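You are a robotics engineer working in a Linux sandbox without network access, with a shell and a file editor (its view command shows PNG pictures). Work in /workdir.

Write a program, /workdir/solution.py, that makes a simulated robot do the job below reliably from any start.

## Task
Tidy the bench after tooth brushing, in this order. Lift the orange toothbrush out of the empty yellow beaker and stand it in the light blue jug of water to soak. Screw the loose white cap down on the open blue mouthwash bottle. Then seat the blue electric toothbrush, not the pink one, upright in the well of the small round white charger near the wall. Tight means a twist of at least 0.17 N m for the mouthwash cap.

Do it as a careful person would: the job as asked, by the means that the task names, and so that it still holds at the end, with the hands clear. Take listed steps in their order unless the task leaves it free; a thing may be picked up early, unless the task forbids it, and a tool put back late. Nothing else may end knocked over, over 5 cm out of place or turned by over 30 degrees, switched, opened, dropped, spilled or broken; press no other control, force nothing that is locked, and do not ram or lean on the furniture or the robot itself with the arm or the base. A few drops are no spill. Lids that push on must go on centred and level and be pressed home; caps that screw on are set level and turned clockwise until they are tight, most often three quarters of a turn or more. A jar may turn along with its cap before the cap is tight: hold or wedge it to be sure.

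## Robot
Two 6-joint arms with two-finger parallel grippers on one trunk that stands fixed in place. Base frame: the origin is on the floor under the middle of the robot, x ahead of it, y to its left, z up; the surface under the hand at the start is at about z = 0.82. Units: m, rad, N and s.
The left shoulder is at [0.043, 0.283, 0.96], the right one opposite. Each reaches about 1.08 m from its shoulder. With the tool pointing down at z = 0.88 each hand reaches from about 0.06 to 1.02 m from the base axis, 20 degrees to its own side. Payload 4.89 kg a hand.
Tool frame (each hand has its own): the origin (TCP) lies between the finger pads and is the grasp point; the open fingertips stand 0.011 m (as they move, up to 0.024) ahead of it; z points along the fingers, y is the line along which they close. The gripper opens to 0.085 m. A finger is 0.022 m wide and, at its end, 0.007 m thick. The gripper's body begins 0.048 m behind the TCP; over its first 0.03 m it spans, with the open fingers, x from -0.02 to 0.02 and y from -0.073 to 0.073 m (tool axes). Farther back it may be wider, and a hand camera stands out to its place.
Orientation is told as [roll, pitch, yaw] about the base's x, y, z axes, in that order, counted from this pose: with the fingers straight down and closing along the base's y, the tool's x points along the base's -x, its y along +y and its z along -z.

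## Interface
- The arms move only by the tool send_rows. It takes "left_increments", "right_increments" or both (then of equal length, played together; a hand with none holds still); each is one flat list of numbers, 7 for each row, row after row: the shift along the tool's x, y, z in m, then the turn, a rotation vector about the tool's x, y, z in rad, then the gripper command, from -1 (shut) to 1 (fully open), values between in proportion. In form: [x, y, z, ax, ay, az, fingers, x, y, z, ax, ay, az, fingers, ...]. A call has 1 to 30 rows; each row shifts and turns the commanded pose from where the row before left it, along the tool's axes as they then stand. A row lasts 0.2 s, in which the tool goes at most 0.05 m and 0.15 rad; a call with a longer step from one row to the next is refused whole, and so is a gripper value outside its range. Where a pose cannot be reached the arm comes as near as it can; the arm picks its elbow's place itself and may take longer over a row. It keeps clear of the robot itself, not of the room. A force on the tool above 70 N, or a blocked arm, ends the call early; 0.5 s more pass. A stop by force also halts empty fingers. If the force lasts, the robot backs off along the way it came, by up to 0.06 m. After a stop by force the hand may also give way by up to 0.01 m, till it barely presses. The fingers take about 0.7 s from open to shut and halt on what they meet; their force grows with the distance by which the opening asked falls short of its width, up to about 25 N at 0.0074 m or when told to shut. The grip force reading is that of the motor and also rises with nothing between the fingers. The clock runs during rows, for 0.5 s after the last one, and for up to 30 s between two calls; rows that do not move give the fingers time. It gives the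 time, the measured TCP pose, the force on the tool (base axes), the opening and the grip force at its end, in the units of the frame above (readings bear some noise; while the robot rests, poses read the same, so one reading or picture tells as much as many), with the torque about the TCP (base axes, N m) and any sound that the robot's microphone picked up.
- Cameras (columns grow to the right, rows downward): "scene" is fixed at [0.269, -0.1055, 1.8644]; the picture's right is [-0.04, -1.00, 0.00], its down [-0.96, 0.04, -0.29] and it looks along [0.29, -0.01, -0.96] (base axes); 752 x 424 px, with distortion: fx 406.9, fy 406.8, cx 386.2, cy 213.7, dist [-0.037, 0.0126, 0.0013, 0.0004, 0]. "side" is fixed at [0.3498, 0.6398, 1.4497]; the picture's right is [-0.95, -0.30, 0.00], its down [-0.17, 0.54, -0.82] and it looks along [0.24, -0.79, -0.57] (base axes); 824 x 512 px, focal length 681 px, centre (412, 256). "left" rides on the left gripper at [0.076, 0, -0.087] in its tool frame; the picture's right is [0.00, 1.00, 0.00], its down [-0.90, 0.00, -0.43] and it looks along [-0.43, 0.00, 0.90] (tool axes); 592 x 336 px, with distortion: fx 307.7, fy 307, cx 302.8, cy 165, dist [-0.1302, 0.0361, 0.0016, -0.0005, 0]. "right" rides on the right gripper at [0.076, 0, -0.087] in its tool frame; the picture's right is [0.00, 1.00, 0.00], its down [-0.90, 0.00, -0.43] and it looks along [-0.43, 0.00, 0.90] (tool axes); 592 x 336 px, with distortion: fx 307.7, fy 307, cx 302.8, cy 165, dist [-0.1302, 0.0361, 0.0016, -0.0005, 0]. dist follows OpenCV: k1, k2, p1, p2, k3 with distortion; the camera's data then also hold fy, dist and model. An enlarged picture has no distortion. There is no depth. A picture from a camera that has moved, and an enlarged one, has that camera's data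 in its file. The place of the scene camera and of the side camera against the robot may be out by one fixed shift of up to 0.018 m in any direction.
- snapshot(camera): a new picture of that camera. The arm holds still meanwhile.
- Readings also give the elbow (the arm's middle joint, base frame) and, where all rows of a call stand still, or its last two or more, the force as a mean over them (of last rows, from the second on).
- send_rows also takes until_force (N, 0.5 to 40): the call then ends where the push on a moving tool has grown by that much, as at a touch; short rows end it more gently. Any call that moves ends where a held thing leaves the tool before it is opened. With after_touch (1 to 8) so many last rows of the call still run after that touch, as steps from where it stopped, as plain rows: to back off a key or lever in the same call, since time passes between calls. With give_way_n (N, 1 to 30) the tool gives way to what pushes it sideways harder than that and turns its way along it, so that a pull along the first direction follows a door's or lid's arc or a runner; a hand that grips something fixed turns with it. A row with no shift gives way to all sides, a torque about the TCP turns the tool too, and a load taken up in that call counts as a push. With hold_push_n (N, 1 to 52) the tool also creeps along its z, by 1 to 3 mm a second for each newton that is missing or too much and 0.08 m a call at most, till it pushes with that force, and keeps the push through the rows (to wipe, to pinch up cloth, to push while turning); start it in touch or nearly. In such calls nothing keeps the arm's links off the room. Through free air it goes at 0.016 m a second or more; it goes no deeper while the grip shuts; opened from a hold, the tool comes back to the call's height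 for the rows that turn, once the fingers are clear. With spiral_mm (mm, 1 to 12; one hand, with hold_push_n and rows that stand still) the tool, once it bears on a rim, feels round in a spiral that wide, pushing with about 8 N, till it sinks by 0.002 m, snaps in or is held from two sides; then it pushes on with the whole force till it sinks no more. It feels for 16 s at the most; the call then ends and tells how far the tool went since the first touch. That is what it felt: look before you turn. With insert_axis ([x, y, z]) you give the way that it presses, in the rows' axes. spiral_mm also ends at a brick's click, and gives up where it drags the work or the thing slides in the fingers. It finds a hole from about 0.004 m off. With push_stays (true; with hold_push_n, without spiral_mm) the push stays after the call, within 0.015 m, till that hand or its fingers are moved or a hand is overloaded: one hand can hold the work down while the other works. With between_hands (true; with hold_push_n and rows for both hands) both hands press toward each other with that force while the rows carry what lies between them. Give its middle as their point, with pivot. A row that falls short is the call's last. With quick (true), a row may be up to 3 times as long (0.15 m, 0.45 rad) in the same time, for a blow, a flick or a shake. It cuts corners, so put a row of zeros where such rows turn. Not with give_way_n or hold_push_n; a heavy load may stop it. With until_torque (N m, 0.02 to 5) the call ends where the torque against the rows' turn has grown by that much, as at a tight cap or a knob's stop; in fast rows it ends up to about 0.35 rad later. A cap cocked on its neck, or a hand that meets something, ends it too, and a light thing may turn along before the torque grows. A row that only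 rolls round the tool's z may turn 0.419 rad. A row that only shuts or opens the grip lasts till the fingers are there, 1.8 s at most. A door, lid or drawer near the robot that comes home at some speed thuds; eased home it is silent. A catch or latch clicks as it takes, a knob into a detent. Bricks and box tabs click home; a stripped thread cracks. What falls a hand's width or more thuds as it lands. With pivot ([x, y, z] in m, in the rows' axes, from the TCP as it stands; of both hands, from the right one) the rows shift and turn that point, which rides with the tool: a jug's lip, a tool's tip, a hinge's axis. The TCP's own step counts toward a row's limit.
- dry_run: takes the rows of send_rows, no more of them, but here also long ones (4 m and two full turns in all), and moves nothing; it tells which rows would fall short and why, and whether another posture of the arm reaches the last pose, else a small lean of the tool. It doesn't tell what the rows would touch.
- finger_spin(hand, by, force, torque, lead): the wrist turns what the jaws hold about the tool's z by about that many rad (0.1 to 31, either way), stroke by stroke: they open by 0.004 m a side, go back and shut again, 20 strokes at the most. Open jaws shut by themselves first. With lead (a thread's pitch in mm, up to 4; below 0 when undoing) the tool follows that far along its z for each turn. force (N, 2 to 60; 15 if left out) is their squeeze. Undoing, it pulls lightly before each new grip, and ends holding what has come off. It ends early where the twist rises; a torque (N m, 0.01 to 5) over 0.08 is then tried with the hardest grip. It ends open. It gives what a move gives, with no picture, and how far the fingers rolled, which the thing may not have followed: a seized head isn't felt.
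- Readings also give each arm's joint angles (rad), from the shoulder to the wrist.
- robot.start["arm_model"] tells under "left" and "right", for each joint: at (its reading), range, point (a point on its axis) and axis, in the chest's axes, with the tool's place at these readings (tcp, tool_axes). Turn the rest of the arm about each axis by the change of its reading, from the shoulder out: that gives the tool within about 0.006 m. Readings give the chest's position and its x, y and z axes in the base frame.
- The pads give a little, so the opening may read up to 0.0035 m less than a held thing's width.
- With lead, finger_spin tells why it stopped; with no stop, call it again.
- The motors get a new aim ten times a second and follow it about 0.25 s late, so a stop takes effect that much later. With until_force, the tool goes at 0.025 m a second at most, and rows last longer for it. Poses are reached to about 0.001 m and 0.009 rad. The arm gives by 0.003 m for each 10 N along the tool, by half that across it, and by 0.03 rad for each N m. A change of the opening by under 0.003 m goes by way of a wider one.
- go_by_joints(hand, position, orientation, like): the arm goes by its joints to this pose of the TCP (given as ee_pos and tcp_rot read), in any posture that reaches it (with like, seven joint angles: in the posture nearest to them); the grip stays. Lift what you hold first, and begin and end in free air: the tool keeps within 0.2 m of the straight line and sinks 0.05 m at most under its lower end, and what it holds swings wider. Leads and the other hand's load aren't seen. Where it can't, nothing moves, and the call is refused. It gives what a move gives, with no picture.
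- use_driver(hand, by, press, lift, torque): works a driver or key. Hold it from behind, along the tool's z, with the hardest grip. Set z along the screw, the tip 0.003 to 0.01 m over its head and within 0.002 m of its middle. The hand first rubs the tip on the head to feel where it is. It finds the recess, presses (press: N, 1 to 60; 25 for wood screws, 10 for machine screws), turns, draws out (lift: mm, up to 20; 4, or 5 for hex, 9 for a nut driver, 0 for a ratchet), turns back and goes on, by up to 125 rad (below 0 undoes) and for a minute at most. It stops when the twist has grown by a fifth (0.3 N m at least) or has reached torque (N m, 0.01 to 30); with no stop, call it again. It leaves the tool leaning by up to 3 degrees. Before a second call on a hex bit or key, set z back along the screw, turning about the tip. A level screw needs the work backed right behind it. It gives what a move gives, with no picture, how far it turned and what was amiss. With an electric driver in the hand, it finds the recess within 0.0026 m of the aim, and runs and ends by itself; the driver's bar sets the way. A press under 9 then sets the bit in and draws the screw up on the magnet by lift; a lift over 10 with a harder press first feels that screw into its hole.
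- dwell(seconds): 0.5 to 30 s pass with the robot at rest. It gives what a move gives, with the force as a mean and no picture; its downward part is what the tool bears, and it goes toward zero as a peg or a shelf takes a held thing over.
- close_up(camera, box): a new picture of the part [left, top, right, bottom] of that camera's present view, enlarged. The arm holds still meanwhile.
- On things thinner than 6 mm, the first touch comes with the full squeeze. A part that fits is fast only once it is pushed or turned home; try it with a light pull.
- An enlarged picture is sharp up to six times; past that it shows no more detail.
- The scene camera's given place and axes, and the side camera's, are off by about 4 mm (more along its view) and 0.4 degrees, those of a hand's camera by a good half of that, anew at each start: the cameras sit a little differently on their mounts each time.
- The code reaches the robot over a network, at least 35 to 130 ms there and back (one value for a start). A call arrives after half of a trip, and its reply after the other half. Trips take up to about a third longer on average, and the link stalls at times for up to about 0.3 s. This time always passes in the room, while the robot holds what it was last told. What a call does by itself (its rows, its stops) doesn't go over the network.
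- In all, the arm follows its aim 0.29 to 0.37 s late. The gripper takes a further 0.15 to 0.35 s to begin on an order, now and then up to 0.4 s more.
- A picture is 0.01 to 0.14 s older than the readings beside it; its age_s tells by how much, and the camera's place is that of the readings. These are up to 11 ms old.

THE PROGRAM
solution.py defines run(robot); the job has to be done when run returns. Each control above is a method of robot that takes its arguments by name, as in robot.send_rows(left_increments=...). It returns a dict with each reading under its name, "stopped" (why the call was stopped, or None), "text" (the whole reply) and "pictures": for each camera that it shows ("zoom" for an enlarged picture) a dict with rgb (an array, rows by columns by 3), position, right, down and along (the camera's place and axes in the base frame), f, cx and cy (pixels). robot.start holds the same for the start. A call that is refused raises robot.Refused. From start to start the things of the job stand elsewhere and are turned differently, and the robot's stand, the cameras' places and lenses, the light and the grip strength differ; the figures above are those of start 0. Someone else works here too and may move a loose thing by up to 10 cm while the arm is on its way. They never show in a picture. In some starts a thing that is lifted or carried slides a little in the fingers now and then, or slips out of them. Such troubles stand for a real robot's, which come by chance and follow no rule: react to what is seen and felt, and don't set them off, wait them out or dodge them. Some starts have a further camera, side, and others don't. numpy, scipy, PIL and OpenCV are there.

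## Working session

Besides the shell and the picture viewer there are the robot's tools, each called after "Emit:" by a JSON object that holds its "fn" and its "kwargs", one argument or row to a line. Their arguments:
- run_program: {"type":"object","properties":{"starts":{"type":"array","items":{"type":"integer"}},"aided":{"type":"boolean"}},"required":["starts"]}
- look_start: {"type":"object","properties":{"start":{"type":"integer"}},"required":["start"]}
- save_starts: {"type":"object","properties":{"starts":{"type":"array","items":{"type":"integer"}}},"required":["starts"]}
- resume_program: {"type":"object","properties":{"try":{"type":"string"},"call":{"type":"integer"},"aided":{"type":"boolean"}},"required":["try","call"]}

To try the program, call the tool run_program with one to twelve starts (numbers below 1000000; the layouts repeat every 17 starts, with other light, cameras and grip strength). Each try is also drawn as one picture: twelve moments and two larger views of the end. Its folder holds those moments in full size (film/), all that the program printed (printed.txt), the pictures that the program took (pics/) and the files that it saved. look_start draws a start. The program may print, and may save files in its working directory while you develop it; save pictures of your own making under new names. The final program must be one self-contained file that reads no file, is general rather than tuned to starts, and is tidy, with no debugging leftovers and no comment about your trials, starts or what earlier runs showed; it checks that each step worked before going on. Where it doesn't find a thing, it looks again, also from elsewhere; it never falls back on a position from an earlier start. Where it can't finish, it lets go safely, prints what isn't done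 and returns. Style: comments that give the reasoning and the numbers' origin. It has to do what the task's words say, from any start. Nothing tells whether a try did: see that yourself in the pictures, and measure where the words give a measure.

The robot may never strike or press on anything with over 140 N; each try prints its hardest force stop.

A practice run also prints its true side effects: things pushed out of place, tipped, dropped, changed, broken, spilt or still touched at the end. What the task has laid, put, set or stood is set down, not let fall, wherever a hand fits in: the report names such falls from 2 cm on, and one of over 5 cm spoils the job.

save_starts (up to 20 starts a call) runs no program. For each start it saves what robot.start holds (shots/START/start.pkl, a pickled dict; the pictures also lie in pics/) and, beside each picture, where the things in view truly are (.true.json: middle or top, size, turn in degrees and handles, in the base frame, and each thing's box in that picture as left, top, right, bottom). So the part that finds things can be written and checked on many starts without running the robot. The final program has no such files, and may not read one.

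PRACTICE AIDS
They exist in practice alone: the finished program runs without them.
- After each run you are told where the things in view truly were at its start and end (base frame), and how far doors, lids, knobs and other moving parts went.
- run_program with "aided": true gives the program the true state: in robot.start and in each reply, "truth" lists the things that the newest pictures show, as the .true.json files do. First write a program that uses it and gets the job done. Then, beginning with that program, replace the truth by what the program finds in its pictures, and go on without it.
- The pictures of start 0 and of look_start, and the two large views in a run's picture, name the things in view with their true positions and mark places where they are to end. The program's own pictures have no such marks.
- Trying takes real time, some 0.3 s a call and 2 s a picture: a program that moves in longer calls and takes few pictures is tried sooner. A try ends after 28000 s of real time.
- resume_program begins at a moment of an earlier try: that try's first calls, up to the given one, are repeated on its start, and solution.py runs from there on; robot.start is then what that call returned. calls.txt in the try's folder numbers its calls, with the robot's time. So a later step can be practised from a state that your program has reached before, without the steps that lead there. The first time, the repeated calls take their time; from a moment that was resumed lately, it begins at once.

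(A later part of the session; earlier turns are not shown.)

```bash
cd /workdir && cat dev/p1_motion.py
```

```text
import contextlib
import functools
import itertools
import re
from typing import NamedTuple

import cv2
import numpy as np
from scipy import ndimage
from scipy.optimize import least_squares
from scipy.sparse.csgraph import dijkstra
from scipy.spatial.transform import Rotation

# ---------------------------------------------------------------------------
# Geometry. A pose is (x, y, z, yaw, pitch): the fingers always close along a
# level line. Pitch 0 points them down; a positive pitch points them toward the
# heading `yaw` with the camera underneath, a negative one away from it with
# the camera on top.
# ---------------------------------------------------------------------------
deg = np.radians
UP = np.array([0.0, 0.0, 1.0])
FINGERS_DOWN = np.diag([-1.0, 1.0, -1.0])
BENCH = 0.82                                # height of the bench, from the brief
FULL_OPEN = 0.085
CAMERA_AT = np.array([0.076, 0.0, -0.087])  # hand camera in the tool frame
CAMERA_SQUINT = deg(25.5)                   # its view leans this far toward the fingers


class Trouble(Exception):
    """A step did not go as planned; the message says what was seen or felt."""


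def unit(v):
    v = np.asarray(v, float)
    return v / np.linalg.norm(v, axis=-1, keepdims=True)


def turn(axis, angle):
    """Rotation matrix about an axis, or a stack of them for an array of angles."""
    return Rotation.from_rotvec(np.multiply.outer(angle, np.asarray(axis, float))).as_matrix()


def angle_about(axis, a, b):
    """The signed turn about `axis` that takes a to b."""
    def dot(u, v):
        return np.sum(u * v, -1)
    return np.arctan2(dot(np.cross(a, b), axis), dot(a, b) - dot(a, axis) * dot(b, axis))


def wrap(angle):
    return (angle + np.pi) % (2 * np.pi) - np.pi


def heading(angle):
    return np.array([np.cos(angle), np.sin(angle), 0.0])


def bearing(v):
    return np.arctan2(v[1], v[0])


def apart(a, b):
    """Level distance between two places."""
    return float(np.hypot(a[0] - b[0], a[1] - b[1]))


def make_pose(point, yaw, pitch):
    return np.array([*point, yaw, pitch], float)


def tool_axes(pose):
    pose = np.asarray(pose)
    return turn(UP, pose[..., 3]) @ turn([0, 1, 0], -pose[..., 4]) @ FINGERS_DOWN


def shifted(pose, by):
    return pose + np.concatenate([by, np.zeros_like(by)[..., :2]], -1)


def raised(pose, by):
    return shifted(pose, by * UP)


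def backed(pose, by):
    """The pose drawn back along its own fingers."""
    return shifted(pose, -by * tool_axes(pose)[..., 2])


def camera_axes(pose):
    """Columns: the hand picture's right, its down, and the line of sight."""
    return tool_axes(pose) @ turn([0, 1, 0], -CAMERA_SQUINT) @ turn(UP, np.pi / 2)


def view_pose(target, distance, yaw, slant):
    """The hand camera looks at `target`, its view slanted off plumb toward `yaw`."""
    pose = make_pose(target, yaw, slant - CAMERA_SQUINT)
    sight = np.sin(slant) * heading(yaw) - np.cos(slant) * UP
    return shifted(pose, -distance * sight - tool_axes(pose) @ CAMERA_AT)


def dense(way, step, swing):
    """Poses along straight legs through `way`, at most `step` m and `swing` rad apart."""
    out = [way[0]]
    for a, b in zip(way, way[1:]):
        count = max(np.linalg.norm((b - a)[:3]) / step, np.linalg.norm((b - a)[3:]) / swing)
        out.extend(np.linspace(a, b, int(np.ceil(max(count, 1))) + 1)[1:])
    return np.array(out)


# ---------------------------------------------------------------------------
# Clearance. The robot is a cloud of balls (x, y, z, radius); the things on the
# bench are upright posts (x, y, radius, top).
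# ---------------------------------------------------------------------------
ROOMY = 0.04        # a gap beyond which more is no better
NARROW = 0.004      # the least gap to pass: a little more than the map's error


def beads(a, b, radius, gap=None):
    count = int(np.linalg.norm(np.subtract(b, a)) / (gap or 0.8 * radius)) + 2
    return np.c_[np.linspace(a, b, count), np.full(count, radius)]


def dots(points):
    """Each point as a cloud of one ball of no size."""
    return np.c_[points, np.zeros(len(points))][:, None]


def fingertip(width):
    """How far the tips stand ahead of the TCP: the linkage swings them forward as it shuts."""
    return np.interp(width, [0.03, 0.04, 0.06, 0.085], [0.024, 0.023, 0.019, 0.011])


@functools.lru_cache
def hand_balls(width):
    """The hand's outline in the tool frame, as measured in side and front views of it."""
    tip, half = fingertip(width), width / 2
    parts = [beads([0, 0, -0.125], [0, 0, -0.2], 0.042),              # body and flange
             beads([0, -0.022, -0.072], [0, 0.022, -0.072], 0.026),    # palm
             beads([-0.044, 0, -0.098], [-0.044, 0, -0.106], 0.024),   # cable box
             beads([0.04, 0, -0.12], [0.07, 0, -0.105], 0.008, 0.015),  # camera stalk
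             [[0.081, 0, -0.098, 0.021]]]                              # camera
    for side in (1, -1):
        for x in (-0.005, 0.005):
            pad, root = [x, side * (half + 0.006), tip - 0.006], [x, side * (half + 0.007), tip - 0.036]
            joint, knuckle = [x, side * (half + 0.022), tip - 0.05], [x, side * 0.058, tip - 0.092]
            parts += [beads(pad, root, 0.007, 0.011), beads(joint, knuckle, 0.012, 0.015),
                      [[x, side * (half + 0.007), tip - 0.048, 0.012]]]
    return np.vstack(parts)


def place(balls, origins, axes):
    """The balls carried to each of a stack of frames."""
    centres = np.einsum('nij,kj->nki', axes, balls[:, :3]) + origins[:, None]
    return np.concatenate([centres, np.broadcast_to(balls[:, 3:], centres.shape[:2] + (1,))], 2)


def nearby(balls, places, radii):
    """Which places come within ROOMY of the box around the balls; the rest need no test."""
    corners = balls.reshape(-1, 4)[:, :places.shape[1]]
    reach = (radii + balls[..., 3].max() + ROOMY)[:, None]
    return ((places > corners.min(0) - reach) & (places < corners.max(0) + reach)).all(1)


def gap_to_posts(balls, posts):
    posts = np.array(posts, float).reshape(-1, 4)
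    x, y, radius, top = posts[nearby(balls, posts[:, :2], posts[:, 2])].T
    side, over = np.hypot(balls[..., :1] - x, balls[..., 1:2] - y) - radius, balls[..., 2:3] - top
    gap = np.where((side > 0) & (over > 0), np.hypot(side, over), np.maximum(side, over))
    return (gap - balls[..., 3:]).min((-1, -2), initial=ROOMY)


def gap_to_balls(balls, others):
    others = others[nearby(balls, others[:, :3], others[:, 3])]
    a, b = balls[..., :3], others[:, :3]
    squared = np.sum(a * a, -1)[..., None] + np.sum(b * b, -1) - 2 * a @ b.T
    return (np.sqrt(squared.clip(0)) - balls[..., 3:] - others[:, 3]).min((-1, -2), initial=ROOMY)


def clusters(points, cell, least):
    """The groups of at least `least` points whose cells touch, the largest first."""
    if len(points) < least:
        return []
    cells = ((points - points.min(0)) / cell).astype(int)
    filled = np.zeros(cells.max(0) + 1, bool)
    filled[tuple(cells.T)] = True
    labels = ndimage.label(filled, np.ones((3, 3, 3)))[0][tuple(cells.T)]
    sizes = np.bincount(labels)
    return [points[labels == label] for label in np.argsort(-sizes) if sizes[label] >= least]


class Linkage:
    """One arm's kinematics, from the arm_model that the robot gives."""
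    JOINTS = [0, 1, 3, 4, 5, 6]             # the third of the seven readings is a dummy

    def __init__(self, model, chest):
        self.home, self.limits = np.array(model['at'])[self.JOINTS], np.array(model['range'])[self.JOINTS]
        self.points = p = np.array(model['point'])[self.JOINTS] + chest
        self.axes = a = unit(np.array(model['axis'])[self.JOINTS])
        self.tcp = np.array(model['tcp']) + chest
        self.tool = Rotation.from_matrix(np.array(model['tool_axes']).T).as_matrix()
        self.wrist = w = p[4] + a[4] * ((p[5] - p[4]) @ a[4])    # where the last two axes cross
        elbow = p[2] + a[1] * ((p[1] - p[2]) @ a[1])

        def beyond(start, end):             # a joint's housing ends past the crossing of the axes
            return end + 0.018 * unit(end - start)
        # Upper arm and forearm are drawn as wide as the berth that the robot itself gives them.
        self.links = {1: np.vstack([beads(p[1], elbow, 0.1, 0.04), beads(elbow, p[2], 0.1, 0.04)]),
                      2: beads(p[2], p[3], 0.055),
                      3: beads(beyond(p[4], p[3]), p[4], 0.046),
                      4: np.vstack([beads(beyond(w, p[4]), w, 0.046), beads(p[5], beyond(p[5], w), 0.046)])}

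    def balls(self, joints):
        axes, origins, out = np.tile(np.eye(3), (len(joints), 1, 1)), np.zeros((len(joints), 3)), []
        for i in range(5):
            step = turn(self.axes[i], joints[:, i] - self.home[i])
            origins = origins + np.einsum('nij,nj->ni', axes, self.points[i] - step @ self.points[i])
            axes = axes @ step
            if i in self.links:
                out.append(place(self.links[i], origins, axes))
        return np.concatenate(out, 1)

    def solve(self, poses):
        """Joint angles for the poses in the posture of the start, and the room each has to spare."""
        p, a, across = self.points, self.axes, self.axes[1]

        def flat(v, axis):
            return v - np.multiply.outer(v @ axis, axis)
        spin = tool_axes(poses) @ self.tool.T
        # The wrist keeps a fixed offset from the plane of the arm, which gives the first joint.
        wrist = poses[:, :3] + spin @ (self.wrist - self.tcp) - p[0]
        offset = across @ (self.wrist - p[0]) / np.linalg.norm(flat(wrist, a[0]), axis=1)
        side = np.sign(angle_about(a[0], across, self.wrist - p[0]))
        base = angle_about(a[0], across, wrist) - side * np.arccos(offset.clip(-1, 1))
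        undo = turn(a[0], -base)
        wrist, spin = np.einsum('nij,nj->ni', undo, wrist) + p[0], undo @ spin
        # The next three joints are parallel: their sum points the fifth axis square to the tool.
        total = angle_about(across, np.cross(across, a[5]), np.cross(across, spin @ a[5]))
        reach = flat(wrist - turn(across, total) @ (self.wrist - p[4]) - p[1], across)
        upper, fore = flat(p[2] - p[1], across), flat(p[4] - p[2], across)
        bend = angle_about(across, upper, fore)
        cosine = (np.sum(reach ** 2, 1) - upper @ upper - fore @ fore) / (2 * np.sqrt(upper @ upper * (fore @ fore)))
        elbow = np.sign(bend) * np.arccos(cosine.clip(-1, 1)) - bend
        shoulder = angle_about(across, upper + turn(across, elbow) @ fore, reach)
        spin = turn(across, -total) @ spin
        fifth = angle_about(a[4], a[5], spin @ a[5])
        sixth = angle_about(a[5], a[4], turn(a[4], -fifth) @ spin @ a[4])
        joints = self.home + np.c_[base, shoulder, elbow * np.sign(across @ a[2]),
                                   (total - shoulder - elbow) * np.sign(across @ a[3]), fifth, sixth]
        middle = self.limits.mean(1)
        joints = wrap(joints - middle) + middle
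        # Stay off the stops and off the singular postures: wrist over the base, fifth
        # joint straight, elbow straight. An angle counts as it would 0.3 m from its joint.
        stops = np.minimum(joints - self.limits[:, 0], self.limits[:, 1] - joints).min(1)
        angle = np.min([stops - 0.1, 0.75 - np.abs(offset), np.abs(np.sin(joints[:, 4])) - 0.22], 0)
        stretch = np.linalg.norm(upper) + np.linalg.norm(fore) - np.linalg.norm(reach, axis=1)
        return joints, np.minimum(0.3 * angle, stretch - 0.005)

    def unwound(self, poses):
        """The poses with their yaw counted as the wrist rolls, so that no turn between them passes its stop."""
        rolled = (self.solve(poses)[0] - self.home)[:, [0, 5]] @ (self.axes[[0, 5]] @ UP)
        rolled += bearing(self.tool[:, 1]) - np.pi / 2
        return np.c_[poses[:, :3], rolled + wrap(poses[:, 3] - rolled), poses[:, 4]]


class Room:
    """What stands where: a map of the bench, and named posts for the things of the job."""
    CELL, CORNER, SHAPE = 0.006, np.array([0.05, -0.84, BENCH]), (195, 281, 70)
    MAST = (-0.02, 0.0, 0.06, 2.0)          # the robot's own camera mast

    def __init__(self):
        self.posts, self.points = {}, np.zeros((0, 3))
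        self.wall, self.distance = np.inf, np.ones(self.SHAPE)

    def reset(self, points):
        """Begin anew with the points of a survey; the farthest of them lie on the wall."""
        self.posts, self.points = {}, points
        self.wall = np.median(points[points[:, 0] > np.percentile(points[:, 0], 99.5) - 0.04, 0])

    def stand(self, thing, spot):
        self.posts[thing.name] = [(*spot[:2], *post) for post in thing.outline]

    def lay(self, rod, line):
        self.posts[rod.name] = [(x, y, r, z + r) for x, y, z, r in line.balls(rod)]

    def chart(self):
        """Map the points that belong to no named post; all that lies under a point counts as solid."""
        posts = [post for group in self.posts.values() for post in group]
        # Matching smears a thing's edge by up to 0.012 m, and raises the bench a little beside it.
        points = self.points[gap_to_posts(dots(self.points), posts) > np.where(self.points[:, 2] < BENCH + 0.03, 0.03, 0.012)]
        # The stray points that are left come in specks of half the size of a brush head at most.
        self.points = points = np.vstack(clusters(points, 0.006, 60))
        cells = np.round((points - self.CORNER) / self.CELL).astype(int)
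        cells = cells[((cells >= 0) & (cells < self.SHAPE)).all(1)]
        tops = np.full(self.SHAPE[:2], -1)
        np.maximum.at(tops, tuple(cells[:, :2].T), cells[:, 2])
        self.distance = ndimage.distance_transform_edt(np.arange(self.SHAPE[2]) > tops[..., None], self.CELL)

    def gap(self, balls, skip=()):
        cells = np.moveaxis((balls[..., :3] - self.CORNER) / self.CELL, -1, 0)
        gap = (ndimage.map_coordinates(self.distance, cells, order=1, mode='nearest') - balls[..., 3]).min(-1)
        posts = [post for name, group in self.posts.items() if name not in skip for post in group]
        gap = np.minimum(gap, gap_to_posts(balls, [self.MAST, *posts]))
        if 'bench' not in skip:
            # The bench's height is known far better than the places of the things.
            gap = np.minimum(gap, (balls[..., 2] - balls[..., 3]).min(-1) - BENCH + 0.015)
        # The shelf stands 0.12 m out from the wall, its underside 0.43 m above the bench.
        to_wall = self.wall - balls[..., 0]
        to_shelf = np.hypot((to_wall - 0.12).clip(0), (BENCH + 0.43 - balls[..., 2]).clip(0))
        return np.minimum(gap, (np.minimum(to_wall, to_shelf) - balls[..., 3]).min(-1))


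# ---------------------------------------------------------------------------
# Motion
# ---------------------------------------------------------------------------
class Link:
    """The line to the robot, with its newest readings."""

    def __init__(self, robot):
        self.robot, self.readings = robot, robot.start

    def call(self, name, **arguments):
        try:
            reply = getattr(self.robot, name)(**arguments)
        except self.robot.Refused as refusal:
            raise Trouble(f'{name} was refused: {refusal}') from refusal
        if 'left_ee_pos' in reply:
            self.readings = reply
        #DBG
        if reply.get('stopped'): print('   stopped:', reply['stopped'][:150])
        note_truth(reply); watch(self)
        #END
        return reply


class Arm:
    def __init__(self, name, link, room):
        self.name, self.link, self.room = name, link, room
        start = link.robot.start
        self.linkage = Linkage(start['arm_model'][name], np.array(start['chest position']))
        self.asked = FULL_OPEN      # the opening last commanded
        self.load = None            # balls of the held thing in the tool frame
        self.other = None
        self.mount = np.zeros(6)    # the camera's shift and turn off its stated place
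        self.tint = None            # the bench's colour in this camera
        self.side = 1 if name == 'left' else -1

    def read(self, what):
        return np.array(self.link.readings[f'{self.name}_{what}'], float)

    @property
    def width(self):
        return float(self.read('width'))

    @property
    def axes(self):
        return Rotation.from_euler('xyz', self.read('tcp_rot')).as_matrix() @ FINGERS_DOWN

    @property
    def pose(self):
        _, closing, along = self.axes.T
        yaw = bearing(closing) - np.pi / 2
        return make_pose(self.read('ee_pos'), wrap(yaw), np.arctan2(along @ heading(yaw), -along[2]))

    def to_tool(self, point):
        return (np.asarray(point) - self.read('ee_pos')) @ self.axes

    def to_base(self, point):
        return self.read('ee_pos') + np.asarray(point) @ self.axes.T

    # ----- planning -----
    def body(self, poses, width):
        """Balls of the arm and hand at each pose, and the room that the arm itself leaves there."""
        joints, spare = self.linkage.solve(poses)
        hand = place(hand_balls(width), poses[:, :3], tool_axes(poses))
        base = self.linkage.points[0]
        room = np.minimum(spare, gap_to_posts(hand, [(*base[:2], 0.1, base[2] + 0.08)]))
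        return np.concatenate([self.linkage.balls(joints), hand], 1), room

    @functools.lru_cache
    def body_at(self, pose, width):
        return self.body(np.array([pose]), width)[0][0]

    @property
    def balls(self):
        """The arm as it stands."""
        return self.body_at(tuple(self.pose), self.width)

    def bear(self, balls):
        """Note that the hand holds a thing that fills these balls now."""
        self.load = np.c_[self.to_tool(balls[:, :3]), balls[:, 3]]

    def carried(self, poses):
        """Balls of the held thing at each pose; none for an empty hand."""
        return place(np.zeros((0, 4)) if self.load is None else self.load, poses[:, :3], tool_axes(poses))

    def gaps(self, poses, width=None, skip=(), other=None):
        """Least distance at each pose to the room and to the other arm; below 0 where out of reach."""
        balls, room = self.body(poses, width or self.asked or self.width)
        gap = np.minimum(room, self.room.gap(balls, skip))
        if self.load is not None and 'load' not in skip:
            gap = np.minimum(gap, self.room.gap(self.carried(poses), (*skip, 'bench')))
        if 'arm' not in skip:
            # The other arm's place is known exactly, and the balls of both are drawn generously.
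            if other is None:
                other = np.vstack([self.other.balls, *self.other.carried(self.other.pose[None])])
            gap = np.minimum(gap, gap_to_balls(np.concatenate([balls, self.carried(poses)], 1), other) + 0.006)
        return gap

    def entry_gaps(self, poses, *details, **options):
        """Least gap on the last 0.06 m to each pose, along the fingers."""
        return np.min([self.gaps(backed(poses, by), *details, **options) for by in (0, 0.03, 0.06)], 0)

    def route(self, goal, narrow):
        """A way from here to the goal as (pose, least gap on the leg to it) for each leg, or None.

        The stations are the two ends, each also drawn back, drawn in and lifted. A leg
        costs its length, and more the narrower it is. It is taken to be as roomy as its
        stations till the cheapest way uses it; only then is it tested.
        """
        ends = np.array([self.pose, goal])
        offsets = itertools.product((0, 0.06), (0, 0.08, 0.18), (0, 0.04, 0.1, 0.17, 0.25, 0.33))
        inward = unit((self.linkage.points[0] - ends[:, :3]) * [1, 1, 0])
        stations = self.linkage.unwound(np.vstack([shifted(backed(ends, back), drawn * inward + rise * UP)
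                                                   for back, drawn, rise in offsets]))
        # Half way, high up and well within reach, the hand can make any turn.
        hub = make_pose([0.47, np.clip(ends[:, 1].mean(), -0.35, 0.35), 1.25], *stations[:2, 3:].mean(0))
        stations = np.vstack([stations, hub])
        room = self.gaps(stations)
        least = np.full((len(stations), 1), narrow)
        least[0] = min(narrow, room[0] - 0.002)         # it may begin as narrow as the arm now stands
        gaps, tested = np.minimum.outer(room, room), set()
        lengths = np.linalg.norm((stations[:, None] - stations) * [1, 1, 1, 0.12, 0.12], axis=2) + 0.02
        while len(tested) < 120:
            costs = np.where(gaps >= least, lengths * (1 + ((ROOMY - gaps) / 0.012).clip(0) ** 3), np.inf)
            before, path = dijkstra(costs, indices=0, return_predecessors=True)[1], [1]
            if before[1] < 0:
                break
            while path[0]:
                path.insert(0, before[path[0]])
            legs = list(zip(path, path[1:]))
            if tested.issuperset(legs):
                balked = self.balks(stations[path])
                if balked is None:
                    return [(stations[b], gaps[a, b]) for a, b in legs]
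                gaps[legs[balked]] = -np.inf
            for a, b in set(legs) - tested:
                gaps[a, b] = self.gaps(dense(stations[[a, b]], 0.015, 0.1)).min()
                tested.add((a, b))
        return None

    def balks(self, way):
        """The number of the first leg on which the robot itself says that it would fall short, or None."""
        count = 30 // (len(way) - 1)
        poses = np.vstack([np.linspace(a, b, count + 1)[1:] for a, b in zip(way, way[1:])])
        text = self.send(self.rows(poses), 'dry_run')['text']
        short = re.search(r'fall short: row (\d+)', text)
        #DBG
        if short: print('   balks', text[:60], text[text.index('('):][:70])
        #END
        return short and (int(short[1]) - 1) // count

    # ----- moving -----
    def rows(self, poses):
        """The steps from the measured pose through the poses, each along the tool's axes as they then stand."""
        point, axes, rows = self.read('ee_pos'), self.axes, []
        for pose, new in zip(poses, tool_axes(poses)):
            rows.append([*(pose[:3] - point) @ axes, *Rotation.from_matrix(axes.T @ new).as_rotvec()])
            point, axes = pose[:3], new
        return rows

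    def send(self, rows, control='send_rows', **options):
        grip = 2 * self.asked / FULL_OPEN - 1
        flat = [float(value) for row in rows for value in (*row, grip)]
        return self.link.call(control, **{f'{self.name}_increments': flat}, **options)

    def follow(self, way, step=0.04, swing=0.13, **options):
        """Play straight legs from the present pose through `way`; returns why it stopped, if it did."""
        poses = dense([make_pose(self.pose[:3], way[0][3] + wrap(self.pose[3] - way[0][3]), self.pose[4]), *way],
                      step, swing)[1:]
        # 29 rows and a still one, in which the arm settles, make a call. Each call
        # starts from the measured pose, so errors do not add up.
        for first in range(0, len(poses), 29):
            part = poses[first:first + 29]
            stopped = self.send(self.rows(part) + [np.zeros(6)], **options)['stopped']
            if stopped or self.miss(part[-1]) > 0.008:
                return stopped or 'it fell short'
        return None

    def miss(self, pose):
        """How far the hand is off a pose, a turn counting as it would 0.15 m from the TCP."""
        twist = Rotation.from_matrix(self.axes.T @ tool_axes(pose)).magnitude()
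        return max(np.linalg.norm(pose[:3] - self.pose[:3]), 0.15 * twist)

    def move(self, *way, **options):
        stopped = self.follow(way, **options)
        if stopped:
            raise Trouble(f'the {self.name} arm did not arrive: {stopped}')

    def settle(self, pose, within=0.0008):
        """Long moves land 1 to 2 mm off, short ones 0.5 mm: creep onto the pose."""
        for _ in range(3):
            if self.miss(pose) < within:
                break
            self.move(pose)

    def try_travel(self, goal, narrow=NARROW):
        """Go to the goal if there is a clear way; says whether there was."""
        legs = self.route(goal, narrow)
        #DBG
        print(f'   {self.name} travel to', np.round(goal[:3], 3), np.degrees(goal[3:]).round(), 'gaps', legs and [round(float(g), 3) for _, g in legs], 't', self.link.readings['t'])
        #END
        if legs:
            way = [self.linkage.unwound(self.pose[None])[0]]
            for station, gap in legs:
                # The arm trails its aim and so cuts corners: slow down where it is narrow, and with a load.
                step = np.clip(gap + 0.008, 0.012, 0.04 if self.load is None else 0.025)
                way += [*dense([way[-1], station], step, 3.3 * step)[1:], station]
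            self.move(*way[1:-1], step=0.045, swing=0.14)
        return bool(legs)

    def travel(self, goal):
        self.travel_to_best(goal[None], np.zeros(1))

    def travel_to_best(self, poses, scores, narrow=NARROW):
        """Go to the best of the poses to which there is a way, if need be once the other arm has made room."""
        for _ in range(2):
            left = np.array(scores, float)
            for _ in range(8):
                best = int(np.argmax(left))
                if left[best] == -np.inf:
                    break
                if self.try_travel(poses[best], narrow):
                    return best
                # What blocks the way to one pose blocks that to its neighbours too.
                left[(np.linalg.norm((poses - poses[best])[:, :3], axis=1) < 0.1)
                     & (np.abs(wrap(poses[:, 3] - poses[best, 3])) < 0.4)] = -np.inf
            if self.other.load is not None or self.other.parked or not self.other.try_travel(self.other.berth):
                break
        raise Trouble(f'there is no clear way for the {self.name} arm')

    @property
    def berth(self):
        """High up and out to its own side, clear of the bench and of the other arm's work."""
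        return make_pose([0.35, 0.6 * self.side, 1.2], 0, 0)

    @property
    def parked(self):
        return self.miss(self.berth) < 0.01

    def park(self):
        if not self.parked:
            self.asked = FULL_OPEN
            self.travel(self.berth)

    def rise(self):
        """Straight up: the one way that is safe when the map is out of date."""
        way = np.array([raised(self.pose, by) for by in np.arange(0, 0.16, 0.01)])
        gaps = self.gaps(way)
        free = np.logical_and.accumulate((gaps > min(NARROW, gaps[0] - 0.002)) & (way[:, 2] < 1.2))
        if free[1]:
            self.move(way[free][-1], step=0.02)

    def set_fingers(self, width):
        self.asked = width
        self.send([np.zeros(6)] * 2)
        return self.width

    def feel_down(self, depth, force):
        """Sink by up to `depth` till the push grows by `force`; says whether it did.

        A stop takes effect 0.3 s late, so rows of 1.2 mm overshoot by under 2 mm.
        """
        return self.follow([raised(self.pose, -depth)], step=0.0012, until_force=force)
```

```bash
cd /workdir && cat dev/dbg.py dev/p1b_things.py dev/p2_vision.py
```

```text
#DBG
import pickle, time
LOG=[];SCORES={};TRUTH={}
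def dump():
    pickle.dump(LOG,open('log.pkl','wb'))
def note_truth(reply):
    for t in reply.get('truth') or []:
        n,size=t['name'],t.get('size',[0])
        if n=='mouthwash cap' and max(size)>.034 or n=='mouthwash bottle' and max(size)>.13: continue
        if n=='electric toothbrush':
            if 'pink' not in TRUTH and round(t['centre'][1]*1000)%10==5: TRUTH['pink']=t
            if 'pink' in TRUTH and np.linalg.norm(np.subtract(t['centre'],TRUTH['pink']['centre']))<.01: continue
        TRUTH[n]=t
def truth(n):
    t=TRUTH.get({'jug':'jug','bottle':'mouthwash bottle','cap':'mouthwash cap','charger':'toothbrush charger well','orange toothbrush':'toothbrush'}.get(n,n))
    return t and (t.get('centre',t.get('top')),t.get('yaw'),t.get('tilt'))
WATCH={}
def watch(link):
    for arm,w in WATCH.items():
        t=truth(w[0])
        if t and arm.asked==0 and link.readings.get('truth') is not None:
            p=arm.to_tool(t[0])
            if w[1] is None: w[1]=p
            if np.linalg.norm(p-w[1])>.004:
                print('  SLID',w[0],((p-w[1])*1000).round(1),'t',link.readings['t'],'w',arm.width,t); w[1]=p
np.set_printoptions(precision=4,suppress=True,linewidth=160)
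#END


# ---------------------------------------------------------------------------
# The things of the job. Sizes are measured off close pictures of them. Hues are
# in degrees, in pictures balanced so that the bench comes out grey.
# ---------------------------------------------------------------------------
class Colour(NamedTuple):
    hue: float
    spread: float       # half way to the nearest hue on the bench that is not meant
    vivid: float        # least saturation

    @property
    def paled(self):
        """Gloss pales a face that is turned to the light; once a thing is found, such faces count too."""
        return self._replace(vivid=0.6 * self.vivid)


class Disc(NamedTuple):
    """A round thing, known by one level circle on it."""
    name: str
    radius: float
    height: float
    shade: str          # the circle's inside against its outside: 'light', 'dark' or 'colour'
    colour: Colour      # None for white or grey
    outline: tuple      # (radius, top) of the posts that cover the thing


class Rod(NamedTuple):
    """A brush. Its foot is the end that it is to stand on; it is gripped near the other."""
    name: str
    colour: Colour
    radius: float
    length: float
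    coloured: tuple     # the stretch that has the colour, counted from the foot
    widths: tuple       # (distance from the foot, width of the colour there)
    grip: float         # from the foot
    opening: float      # of the fingers as they come and go
    angles: tuple       # between fingers and brush, the best first
    lean: float         # away from the hand as it is let go


JUG = Disc('jug', 0.0495, BENCH + 0.15, 'colour', Colour(203, 12, 0.14), ((0.052, BENCH + 0.15), (0.09, BENCH + 0.13)))
MOUTH = Disc('bottle', 0.0105, BENCH + 0.108, 'dark', Colour(194, 10, 0.3), ((0.022, BENCH + 0.08), (0.015, BENCH + 0.112)))
CAP = Disc('cap', 0.015, BENCH + 0.018, 'light', None, ((0.015, BENCH + 0.018),))
WELL = Disc('charger', 0.0168, BENCH + 0.04, 'dark', None, ((0.04, BENCH + 0.055),))
ORANGE = Rod('orange toothbrush', Colour(29, 8, 0.52), radius=0.006, length=0.182, coloured=(0.025, 0.182),
             widths=((0, 0.003), (0.024, 0.003), (0.028, 0.006), (0.076, 0.007), (0.086, 0.012), (0.094, 0.005),
                     (0.117, 0.005), (0.123, 0.013), (0.182, 0.011)),
             grip=0.157, opening=0.04, angles=(45, 60, 75), lean=6)
ELECTRIC = Rod('electric toothbrush', Colour(214, 9, 0.22), radius=0.0143, length=0.243, coloured=(0, 0.155),
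               widths=((0, 0.027), (0.11, 0.029), (0.148, 0.022), (0.158, 0), (0.217, 0), (0.222, 0.008), (0.243, 0.008)),
               grip=0.138, opening=0.044, angles=(48, 58, 42), lean=0)


# ---------------------------------------------------------------------------
# Pictures. Only the hand cameras are used: they go where the view is clear,
# and the robot can measure their mounting error itself.
# ---------------------------------------------------------------------------
def blur(image, sigma):
    return cv2.GaussianBlur(image, (0, 0), sigma)


class View:
    """One picture without its distortion, and where it was taken from."""

    def __init__(self, picture, arm, robot_balls):
        self.arm = arm
        self.stated = (np.array(picture['position'], float),
                       np.column_stack([picture['right'], picture['down'], picture['along']]))
        # The stated centre counts from the picture's corner, OpenCV's from the first pixel's middle.
        self.lens = np.array([[picture['f'], 0, picture['cx'] - 0.5],
                              [0, picture.get('fy', picture['f']), picture['cy'] - 0.5], [0, 0, 1]])
        self.rgb = np.asarray(picture['rgb'], np.float32)[..., :3]
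        if picture.get('dist') is not None:
            self.rgb = cv2.undistort(self.rgb, self.lens, np.array(picture['dist'], float))
        self.grey = np.log(self.rgb.mean(2) + 8)         # in logs, edges look alike in any light
        self.clear = np.ones_like(self.grey)             # 0 where the robot hides the room
        self.clear[:2], self.clear[-2:], self.clear[:, :2], self.clear[:, -2:] = 0, 0, 0, 0
        for ball, depth in zip(robot_balls, self.local(robot_balls[:, :3])[:, 2]):
            if depth > ball[3] + 0.01:
                centre = self.pixels(ball[:3]).clip(-9999, 9999).astype(int)
                cv2.circle(self.clear, tuple(centre.tolist()), int(self.lens[0, 0] * (ball[3] + 0.003) / depth), 0, -1)

    def shows(self, colour):
        """How well each pixel matches a colour, from 0 to 1, once the bench is made grey."""
        hue, saturation, _ = cv2.split(cv2.cvtColor(blur(self.rgb, 0.7) / self.arm.tint, cv2.COLOR_RGB2HSV))
        if colour is None:
            return ((0.22 - saturation) / 0.1).clip(0, 1)
        off = np.abs((hue - colour.hue + 180) % 360 - 180)
        return ((colour.spread - off) / 4 + 0.5).clip(0, 1) * ((saturation - colour.vivid) / 0.12 + 0.5).clip(0, 1)

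    def frame(self, mount=None):
        (position, axes), mount = self.stated, self.arm.mount if mount is None else mount
        return position + axes @ mount[:3], axes @ Rotation.from_rotvec(mount[3:]).as_matrix()

    @property
    def position(self):
        return self.frame()[0]

    def local(self, points):
        position, axes = self.frame()
        return (np.asarray(points) - position) @ axes

    def pixels(self, points):
        seen = self.local(points) @ self.lens.T
        return seen[..., :2] / np.maximum(seen[..., 2:], 1e-6)

    def rays(self, pixels, mount=None):
        pixels = np.asarray(pixels, float)
        flat = np.concatenate([pixels, np.ones_like(pixels[..., :1])], -1)
        return flat @ np.linalg.inv(self.lens).T @ self.frame(mount)[1].T

    def at_height(self, pixels, height, mount=None):
        position, rays = self.frame(mount)[0], self.rays(pixels, mount)
        return position + rays * ((height - position[2]) / rays[..., 2])[..., None]

    def on(self, grid, image):
        """The image as it lies on a plane in the room."""
        position, axes = self.frame()
        warp = self.lens @ axes.T @ np.column_stack([grid.across, grid.down, grid.corner - position])
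        return cv2.warpPerspective(image, warp, grid.size, flags=cv2.INTER_LINEAR | cv2.WARP_INVERSE_MAP)


class Grid:
    """A raster of square cells on a plane; by default level, columns along x and rows along y."""

    def __init__(self, middle, extent, cell, across=(1, 0, 0), down=(0, 1, 0)):
        self.cell, self.across, self.down = cell, cell * np.array(across, float), cell * np.array(down, float)
        self.size = tuple(2 * int(round(e / cell)) + 1 for e in np.broadcast_to(extent, 2))
        self.corner = np.asarray(middle, float) - self.size[0] // 2 * self.across - self.size[1] // 2 * self.down

    def point(self, row, column):
        return self.corner + np.multiply.outer(row, self.down) + np.multiply.outer(column, self.across)


def peak(score):
    """Row and column of the highest score, to a fraction of a cell, and that score."""
    index = np.array(np.unravel_index(np.argmax(score), score.shape))
    best, fine = float(score[tuple(index)]), index.astype(float)
    for axis, step in enumerate(np.eye(2, dtype=int)):
        if 0 < index[axis] < score.shape[axis] - 1:
            before, after = score[tuple(index - step)], score[tuple(index + step)]
            fine[axis] += (after - before) / (2 * (2 * best - before - after) + 1e-12)
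    return (*fine, best)


def calibrate(views):
    """The camera's shift and turn off its stated place, from the bench's marbling.

    The stated place is some 2 mm and 0.25 degrees off. Views with the hand turned
    different ways then disagree on where a patch of bench lies; the true mount is
    the one that makes them agree.
    """
    grid, half, slack = Grid([0.5, np.mean([v.position[1] for v in views]), BENCH], (0.25, 0.45), 0.001), 20, 10
    plans = []
    for view in views:
        grey, clear = view.on(grid, view.grey), view.on(grid, view.clear)
        marbling = blur(grey, 1.2) - blur(grey, 7)
        # Marbling is faint. Strong contrast belongs to things, which stand off the plane.
        spoilt = ((np.abs(marbling) > 0.12) | (clear < 1)).astype(np.uint8)
        plans.append((marbling, cv2.dilate(spoilt, np.ones((2 * half + 5,) * 2, np.uint8))))
    matches, edge = [], half + slack
    for (a, (first, spoilt_a)), (b, (second, spoilt_b)) in itertools.combinations(zip(views, plans), 2):
        spots = []
        for r, c in itertools.product(range(edge, grid.size[1] - edge, 30), range(edge, grid.size[0] - edge, 30)):
            if not (spoilt_a[r, c] or spoilt_b[r, c]):
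                row, column, score = peak(cv2.matchTemplate(second[r - edge:r + edge, c - edge:c + edge],
                                                            first[r - half:r + half, c - half:c + half],
                                                            cv2.TM_CCOEFF_NORMED))
                if score > 0.6:
                    spots.append([grid.point(r, c), grid.point(r + row - slack, c + column - slack)])
        if spots:
            matches.append((a, a.pixels(np.array(spots)[:, 0]), b, b.pixels(np.array(spots)[:, 1])))
    spread = np.array([0.0025] * 3 + [deg(0.25)] * 3)

    def misfit(unknown):
        gaps = [a.at_height(in_a, BENCH, unknown * spread) - b.at_height(in_b, BENCH, unknown * spread)
                for a, in_a, b, in_b in matches]
        return np.concatenate([*(gap[:, :2].ravel() / 0.002 for gap in gaps), unknown])
    fit = least_squares(misfit, np.zeros(6), loss='soft_l1', f_scale=0.5)
    #DBG
    print('   calibrate', sum(len(m[1]) for m in matches), (fit.x * spread * 1000).round(1), np.median(np.abs(fit.fun)).round(2))
    #END
    return fit.x * spread


def stereo(a, b):
    """Heights of what view a shows, from a view b taken level beside it.

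    Laid flat on the bench, the two pictures differ only where something stands
    off it: by base * h / (H - h) along the line between the cameras, H being their
    height. Returns the grid and a height for each cell, NaN where there is no match.
    """
    base, above, cell = apart(a.position, b.position), a.position[2] - BENCH, 0.0018
    along = heading(bearing(b.position - a.position))
    # Search from the floor up to 0.31 m above the bench.
    least, most = (int(base * h / (above - h) / cell) for h in (-BENCH - 0.1, 0.31))
    grid = Grid(a.at_height(a.lens[:2, 2], BENCH) - along * most * cell / 2, (0.55 + most * cell / 2, 0.45), cell,
                along, np.cross(UP, along))
    plans, clear = [], [view.on(grid, view.clear) >= 1 for view in (a, b)]
    for seed, view in enumerate((a, b)):
        logs = np.log(view.rgb + 8)
        plan = view.on(grid, logs - np.median(logs[view.clear > 0], 0)) * 90 + 170
        noise = np.random.default_rng(seed).integers(0, 255, plan.shape)    # hidden parts must match nothing
        plans.append(np.where(clear[seed][..., None], plan, noise).clip(0, 255).astype(np.uint8))
    matcher = cv2.StereoSGBM_create(least, (most - least) // 16 * 16 + 16, 5, P1=150, P2=1200, disp12MaxDiff=1,
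                                    preFilterCap=31, uniquenessRatio=15, speckleWindowSize=40, speckleRange=2)
    shift = matcher.compute(*plans) / 16
    rows, columns = np.indices(shift.shape)
    sound = (shift >= least) & clear[0] & clear[1][rows, (columns - shift).astype(int).clip(0, grid.size[0] - 1)]
    return grid, np.where(sound, BENCH + above * shift * cell / (base + shift * cell), np.nan).astype(np.float32)


def surface_points(row):
    """Points on whatever stands on the bench, from a row of views.

    One pair alone makes stray points. A point is kept where two pairs or more
    agree on it, and more agree than see through it to something lower.
    """
    pairs = [(a.position, *stereo(a, b)) for a, b in [*zip(row, row[1:]), *zip(row[1:], row)]]
    points = []
    for eye, grid, heights in pairs:
        rows, columns = np.nonzero(heights > BENCH + 0.012)
        points.append(eye + (grid.point(rows, columns) - eye) * ((eye[2] - heights[rows, columns]) / (eye[2] - BENCH))[:, None])
    points = np.vstack(points)
    points = points[np.unique((points / 0.003).astype(int) @ [1, 2000, 4000000], return_index=True)[1]]
    agree, doubt = np.zeros((2, len(points)))
    for eye, grid, heights in pairs:
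        flat = eye + (points - eye) * ((eye[2] - BENCH) / (eye[2] - points[:, 2:]))
        cells = [(flat - grid.corner) @ step / grid.cell ** 2 for step in (grid.down, grid.across)]
        highest = cv2.dilate(np.nan_to_num(heights, nan=-1), np.ones((3, 3), np.uint8))
        here, near = (ndimage.map_coordinates(image, cells, order=0, cval=np.nan) for image in (heights, highest))
        agree += np.fmin(np.abs(here - points[:, 2]), np.abs(near - points[:, 2])) < 0.007
        doubt += np.isfinite(here) & (near < points[:, 2] - 0.012)
    return np.vstack(clusters(points[(agree >= 3) & (agree > doubt)], 0.006, 30))


def bench_tint(views):
    """The bench's colour in this camera and light. It fills the brighter part of a survey picture."""
    pixels = np.vstack([view.rgb[view.clear > 0][::7] for view in views])
    return np.median(pixels[pixels.sum(1) > np.percentile(pixels.sum(1), 60)], 0)


def overlay(views, grid, images):
    """The mean of the images as laid on a plane: what is on that plane comes out sharp.

    Where only one of many views sees a cell, the mean there is toned down.
    """
    seen = sum(view.on(grid, view.clear) for view in views)
    total = sum(view.on(grid, image * view.clear) for view, image in zip(views, images))
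    return total / np.maximum(seen, min(len(views), 3))


def face(view, disc):
    """An image in which the disc is lighter than what surrounds it."""
    return view.shows(disc.colour) if disc.shade == 'colour' else view.grey * (1 if disc.shade == 'light' else -1)


def find_discs(views, disc, middle, extent):
    """The places within `extent` of `middle` where the disc fits, the best first.

    The score is the share of its outline along which the picture's slope points to
    the centre, so it does not depend on the light; the colour inside weighs it.
    """
    cells = 8                                           # to the radius
    grid = Grid([*middle[:2], disc.height], np.add(extent, disc.radius), disc.radius / cells)
    colours, slopes, seen = [view.shows(disc.colour) for view in views], 0, 0
    for view, colour in zip(views, colours):
        pixel = np.linalg.norm(view.position - [*middle[:2], disc.height]) / view.lens[0, 0]
        image = blur(face(view, disc), max(0.4, grid.cell / pixel / 3))
        slope = np.array(np.gradient(blur(view.on(grid, image), 0.8)))
        # Where a white thing should be, anything coloured is just in the way.
        weight = cv2.erode(view.on(grid, view.clear * (1 if disc.colour else colour)), np.ones((3, 3), np.uint8))
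        slopes, seen = slopes + weight * slope / np.sqrt(np.sum(slope ** 2, 0) + 0.015 ** 2), seen + weight
    slopes /= np.maximum(seen, min(len(views), 3))
    offsets = np.mgrid[-cells - 2:cells + 3, -cells - 2:cells + 3].astype(np.float32)
    radii = np.hypot(*offsets) + 1e-6
    ring = np.exp(-(radii - cells) ** 2)
    score = -sum(cv2.filter2D(slope, -1, ring * offset / radii / ring.sum(), borderType=cv2.BORDER_CONSTANT)
                 for slope, offset in zip(slopes, offsets))
    score *= (2 * blur(overlay(views, grid, colours), cells / 2)).clip(0, 1)
    spots = []
    while len(spots) < 12 and score.max() > 0.3:
        row, column, best = peak(score)
        spots.append(grid.point(row, column))
        cv2.circle(score, (int(column), int(row)), 2 * cells, 0, -1)
        #DBG
        SCORES[tuple(spots[-1])] = round(best, 2)
        #END
    return spots


def edges(view, image, starts, ends):
    """Where the image falls most steeply on each line from start to end; hidden lines are left out."""
    shares = np.linspace(0, 1, 61)
    pixels = view.pixels(starts[:, None] + (ends - starts)[:, None] * shares[:, None])
    profile, clear = (ndimage.map_coordinates(i, pixels[..., ::-1].transpose(2, 0, 1), order=1) for i in (image, view.clear))
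    fall = -ndimage.gaussian_filter1d(profile, 2, axis=1, order=1, mode='nearest')
    # The middle of the steepest stretch is steadier than its one steepest step.
    nearby = np.abs(np.arange(len(shares)) - fall.argmax(1)[:, None]) <= 6
    weight = (fall - 0.6 * fall.max(1, keepdims=True)).clip(0) * nearby + 1e-12
    share = weight @ shares / weight.sum(1)
    return (starts + (ends - starts) * share[:, None])[(clear.min(1) > 0.99) & (fall.max(1) > 0.002)]


def fit_disc(view, disc, spot):
    """The disc's centre from its edge in an enlarged picture; None unless that edge is a true circle."""
    spokes = turn(UP, np.linspace(0, 2 * np.pi, 90, endpoint=False)) @ [disc.radius, 0, 0]
    rim = edges(view, blur(face(view, disc), 1), spot + 0.8 * spokes, spot + 1.2 * spokes)[:, :2]
    if len(rim) < 33:
        return None
    fit = least_squares(lambda c: (np.linalg.norm(rim - c[:2], axis=1) - c[2]) / disc.radius,
                        [*spot[:2], disc.radius], loss='cauchy', f_scale=0.015)
    #DBG
    print('     fit', disc.name, fit.x, 'on', np.sum(np.abs(fit.fun) < 0.025), 'of', len(rim))
    #END
    if np.sum(np.abs(fit.fun) < 0.025) < 33 or abs(fit.x[2] / disc.radius - 1) > 0.12:
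        return None
    return np.array([*fit.x[:2], spot[2]])


def crossing(views, points):
    """Where the lines of sight to the points meet, and by how much they miss it."""
    aside = [np.eye(3) - np.outer(*[unit(point - view.position)] * 2) for view, point in zip(views, points)]
    spot = np.linalg.solve(sum(aside), sum(a @ point for a, point in zip(aside, points)))
    return spot, max(np.linalg.norm(a @ (spot - point)) for a, point in zip(aside, points))


class Line(NamedTuple):
    """Where a brush is: its foot, and the direction from its top to its foot."""
    foot: np.ndarray
    axis: np.ndarray

    def at(self, along):
        return self.foot - np.multiply.outer(along, self.axis)

    def balls(self, rod):
        return beads(*self.at([rod.radius, rod.length - rod.radius]), rod.radius, 0.012)

    def seen_from(self, pose):
        """The same line in the frame of a tool at that pose."""
        return Line((self.foot - pose[:3]) @ tool_axes(pose), self.axis @ tool_axes(pose))

    def placed(self, pose):
        """The way back: from the tool's frame to the base's."""
        return Line(pose[:3] + tool_axes(pose) @ self.foot, tool_axes(pose) @ self.axis)


def find_rod(views, rod, middle, extent, cell, shun=()):
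    """Roughly where the brush is, either way round, or None; it is not sought within the posts to `shun`.

    The cells that have its colour in nearly all views make up its body.
    """
    images = [np.dstack([view.shows(rod.colour) * view.clear, view.clear]) for view in views]
    points = []
    for height in np.arange(BENCH, BENCH + 0.21, cell):
        grid = Grid([*middle[:2], height], extent, cell)
        coloured, seen = cv2.split(sum(view.on(grid, image) for view, image in zip(views, images)))
        points.append(grid.point(*np.nonzero(coloured > 0.72 * np.maximum(seen, 3))))
    points = np.vstack(points)
    if len(points) and shun:
        points = points[gap_to_posts(dots(points), shun) > 0.01]
    # A white patch or key parts the colour; cells of 0.012 m bridge such gaps.
    for own in clusters(points, 0.012, 30)[:5]:
        centre = own.mean(0)
        axes = np.linalg.svd(own - centre, full_matrices=False)[2]
        along, aside = (own - centre) @ axes[0], (own - centre) @ axes[2]
        ends = np.percentile(along, [0.2, 99.8])
        #DBG
        print('   rod',rod.name,len(own),(centre+np.outer(ends,axes[0])).round(4).tolist(),'len',np.ptp(ends).round(3),'std',((own-centre)@axes.T).std(0).round(4),'skew',ends.sum().round(3))
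        #END
        if 0.035 < np.ptp(ends) < 0.26 and aside.std() < 0.6 * rod.radius + 0.002:
            return Line(centre + (np.mean(ends) + np.mean(rod.coloured)) * axes[0], axes[0])
    return None


def mid_plane(view, colour, radius, a, b, reach):
    """The normal of the plane from the camera through the middle of a coloured rod, or None.

    The rod is sought within `reach` of the line from a to b. Both its edges are
    blurred alike, so its middle is truer than either.
    """
    cell, across = 0.0005, unit(np.cross(b - a, a - view.position))
    grid = Grid((a + b) / 2, (reach + 3 * radius, np.linalg.norm(b - a) / 2), cell, across, unit(b - a))
    shares, sigma = np.linspace(0, 1, 40), 0.8 * radius / cell
    rows = np.round(shares * (grid.size[1] - 1)).astype(int)
    clear = ndimage.minimum_filter1d(view.on(grid, view.clear)[rows], int(2.8 * radius / cell), axis=1)
    # Closing along the rod mends the notch that a white key or patch cuts into its colour.
    plan = ndimage.grey_closing(view.on(grid, view.shows(colour.paled)), (int(0.025 / cell), 1))[rows]
    # 1 on the middle of a band as wide as the rod, 0 on a wide patch of the colour.
    ridge = -ndimage.gaussian_filter1d(plan, sigma, order=2) * sigma ** 2 / 0.46
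    columns = grid.size[0] // 2 + np.arange(-int(reach / cell), int(reach / cell) + 1)
    lines = columns[:, None, None] * (1 - shares) + columns[:, None] * shares
    total = ndimage.map_coordinates(ridge.clip(0) * clear, np.broadcast_arrays(np.arange(len(rows)), lines), order=1).sum(-1)
    best = np.unravel_index(np.argmax(total), total.shape)
    #DBG
    print('     mid_plane', np.round([(best[0] - len(columns) // 2) * .5, (best[1] - len(columns) // 2) * .5, total.max() / 40, clear[:, grid.size[0] // 2].mean()], 2))
    #END
    if total.max() < 0.15 * len(rows) or min(best) == 0 or max(best) == len(columns) - 1:
        return None
    # That ridge is broad; the colour's centroid in each row is sharper.
    own = plan * (np.abs(np.arange(grid.size[0]) - lines[best][:, None]) < 1.4 * radius / cell)
    middles = own @ np.arange(grid.size[0]) / (own.sum(1) + 1e-9)
    sound = (own.sum(1) > 0.5 * radius / cell) * clear[np.arange(len(rows)), lines[best].astype(int)]
    ends = least_squares(lambda e: sound * (e[0] * (1 - shares) + e[1] * shares - middles), columns[list(best)], loss='cauchy').x
    return unit(np.cross(*(grid.point(rows[[0, -1]], ends) - view.position)))


def slide_rod(views, rod, line, widest=1.0):
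    """The line slid along itself till the width of the colour beside it matches the brush's; and how well.

    With a small `widest` only the colour's ends count, which look the same from all sides.
    """
    cell, gain = 0.001, 0
    stations, middle = np.arange(-0.02, rod.length + 0.02, cell), line.at(rod.length / 2)
    widths = np.interp(stations, *zip(*rod.widths), left=0, right=0)
    for view in views:
        # Seen aslant, each cross-section is an ellipse that spills over the stations beside it.
        sights = line.at(stations) - view.position
        slant = np.abs(sights @ line.axis) / np.linalg.norm(np.cross(sights, line.axis), axis=1) + 1e-6
        model = np.sqrt((widths ** 2 - (2 * (stations[:, None] - stations) / slant) ** 2).clip(0, widest ** 2)).max(1)
        across = np.cross(line.axis, unit(middle - view.position))
        grid = Grid(middle, (rod.length / 2 + 0.1, 1.6 * rod.radius), cell, -line.axis, unit(across))
        width = (cell * np.sum(view.on(grid, view.shows(rod.colour.paled)) > 0.5, 0)).clip(max=model.max())
        weight = view.on(grid, view.clear).min(0) * (across @ across)    # a view square on tells most
        gain = gain + 2 * np.correlate(weight * width, model) - np.correlate(weight, model ** 2)
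    return line._replace(foot=line.at(cell * (np.argmax(gain) - len(gain) // 2))), gain.max()


def fit_rod(views, rod, line, reach):
    """Where the planes through the brush from several cameras meet; None if they do not."""
    ends, eyes = line.at(rod.coloured), np.array([view.position for view in views])
    normals = [mid_plane(view, rod.colour, rod.radius, *ends, reach) for view in views]
    if any(normal is None for normal in normals):
        return None
    normals, aside = np.array(normals), np.linalg.svd(line.axis[None])[2][1:]
    misses = np.sum(normals * eyes, 1)[:, None] - normals @ ends.T
    shifts, _, rank, _ = np.linalg.lstsq(normals @ aside.T, misses, rcond=0.2)
    ends, miss = ends + shifts.T @ aside, np.abs(normals @ aside.T @ shifts - misses).max()
    #DBG
    print('     fit_rod rank', rank, 'of', len(normals), 'miss', round(miss * 1000, 1))
    #END
    if rank < 2 or miss > 0.002:
        return None
    axis = unit(ends[0] - ends[1])
    return Line(ends[0] + rod.coloured[0] * axis, axis)


def locate_rod(views, rod, middle, shun):
    """Where the brush is, from three views of the place; None if they do not agree."""
    line = find_rod(views, rod, middle, 0.16, 0.003, shun)
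    line = line and fit_rod(views, rod, line, 0.025)
    if line is None:
        return None
    ways = [line, Line(line.at(sum(rod.coloured)), -line.axis)]
    # A brush that stands up at all stands on its foot; one that lies may point either way.
    line, _ = max((slide_rod(views, rod, way) for way in ways if way.axis[2] < 0.7), key=lambda fit: fit[1])
    return fit_rod(views, rod, line, 0.008)
```

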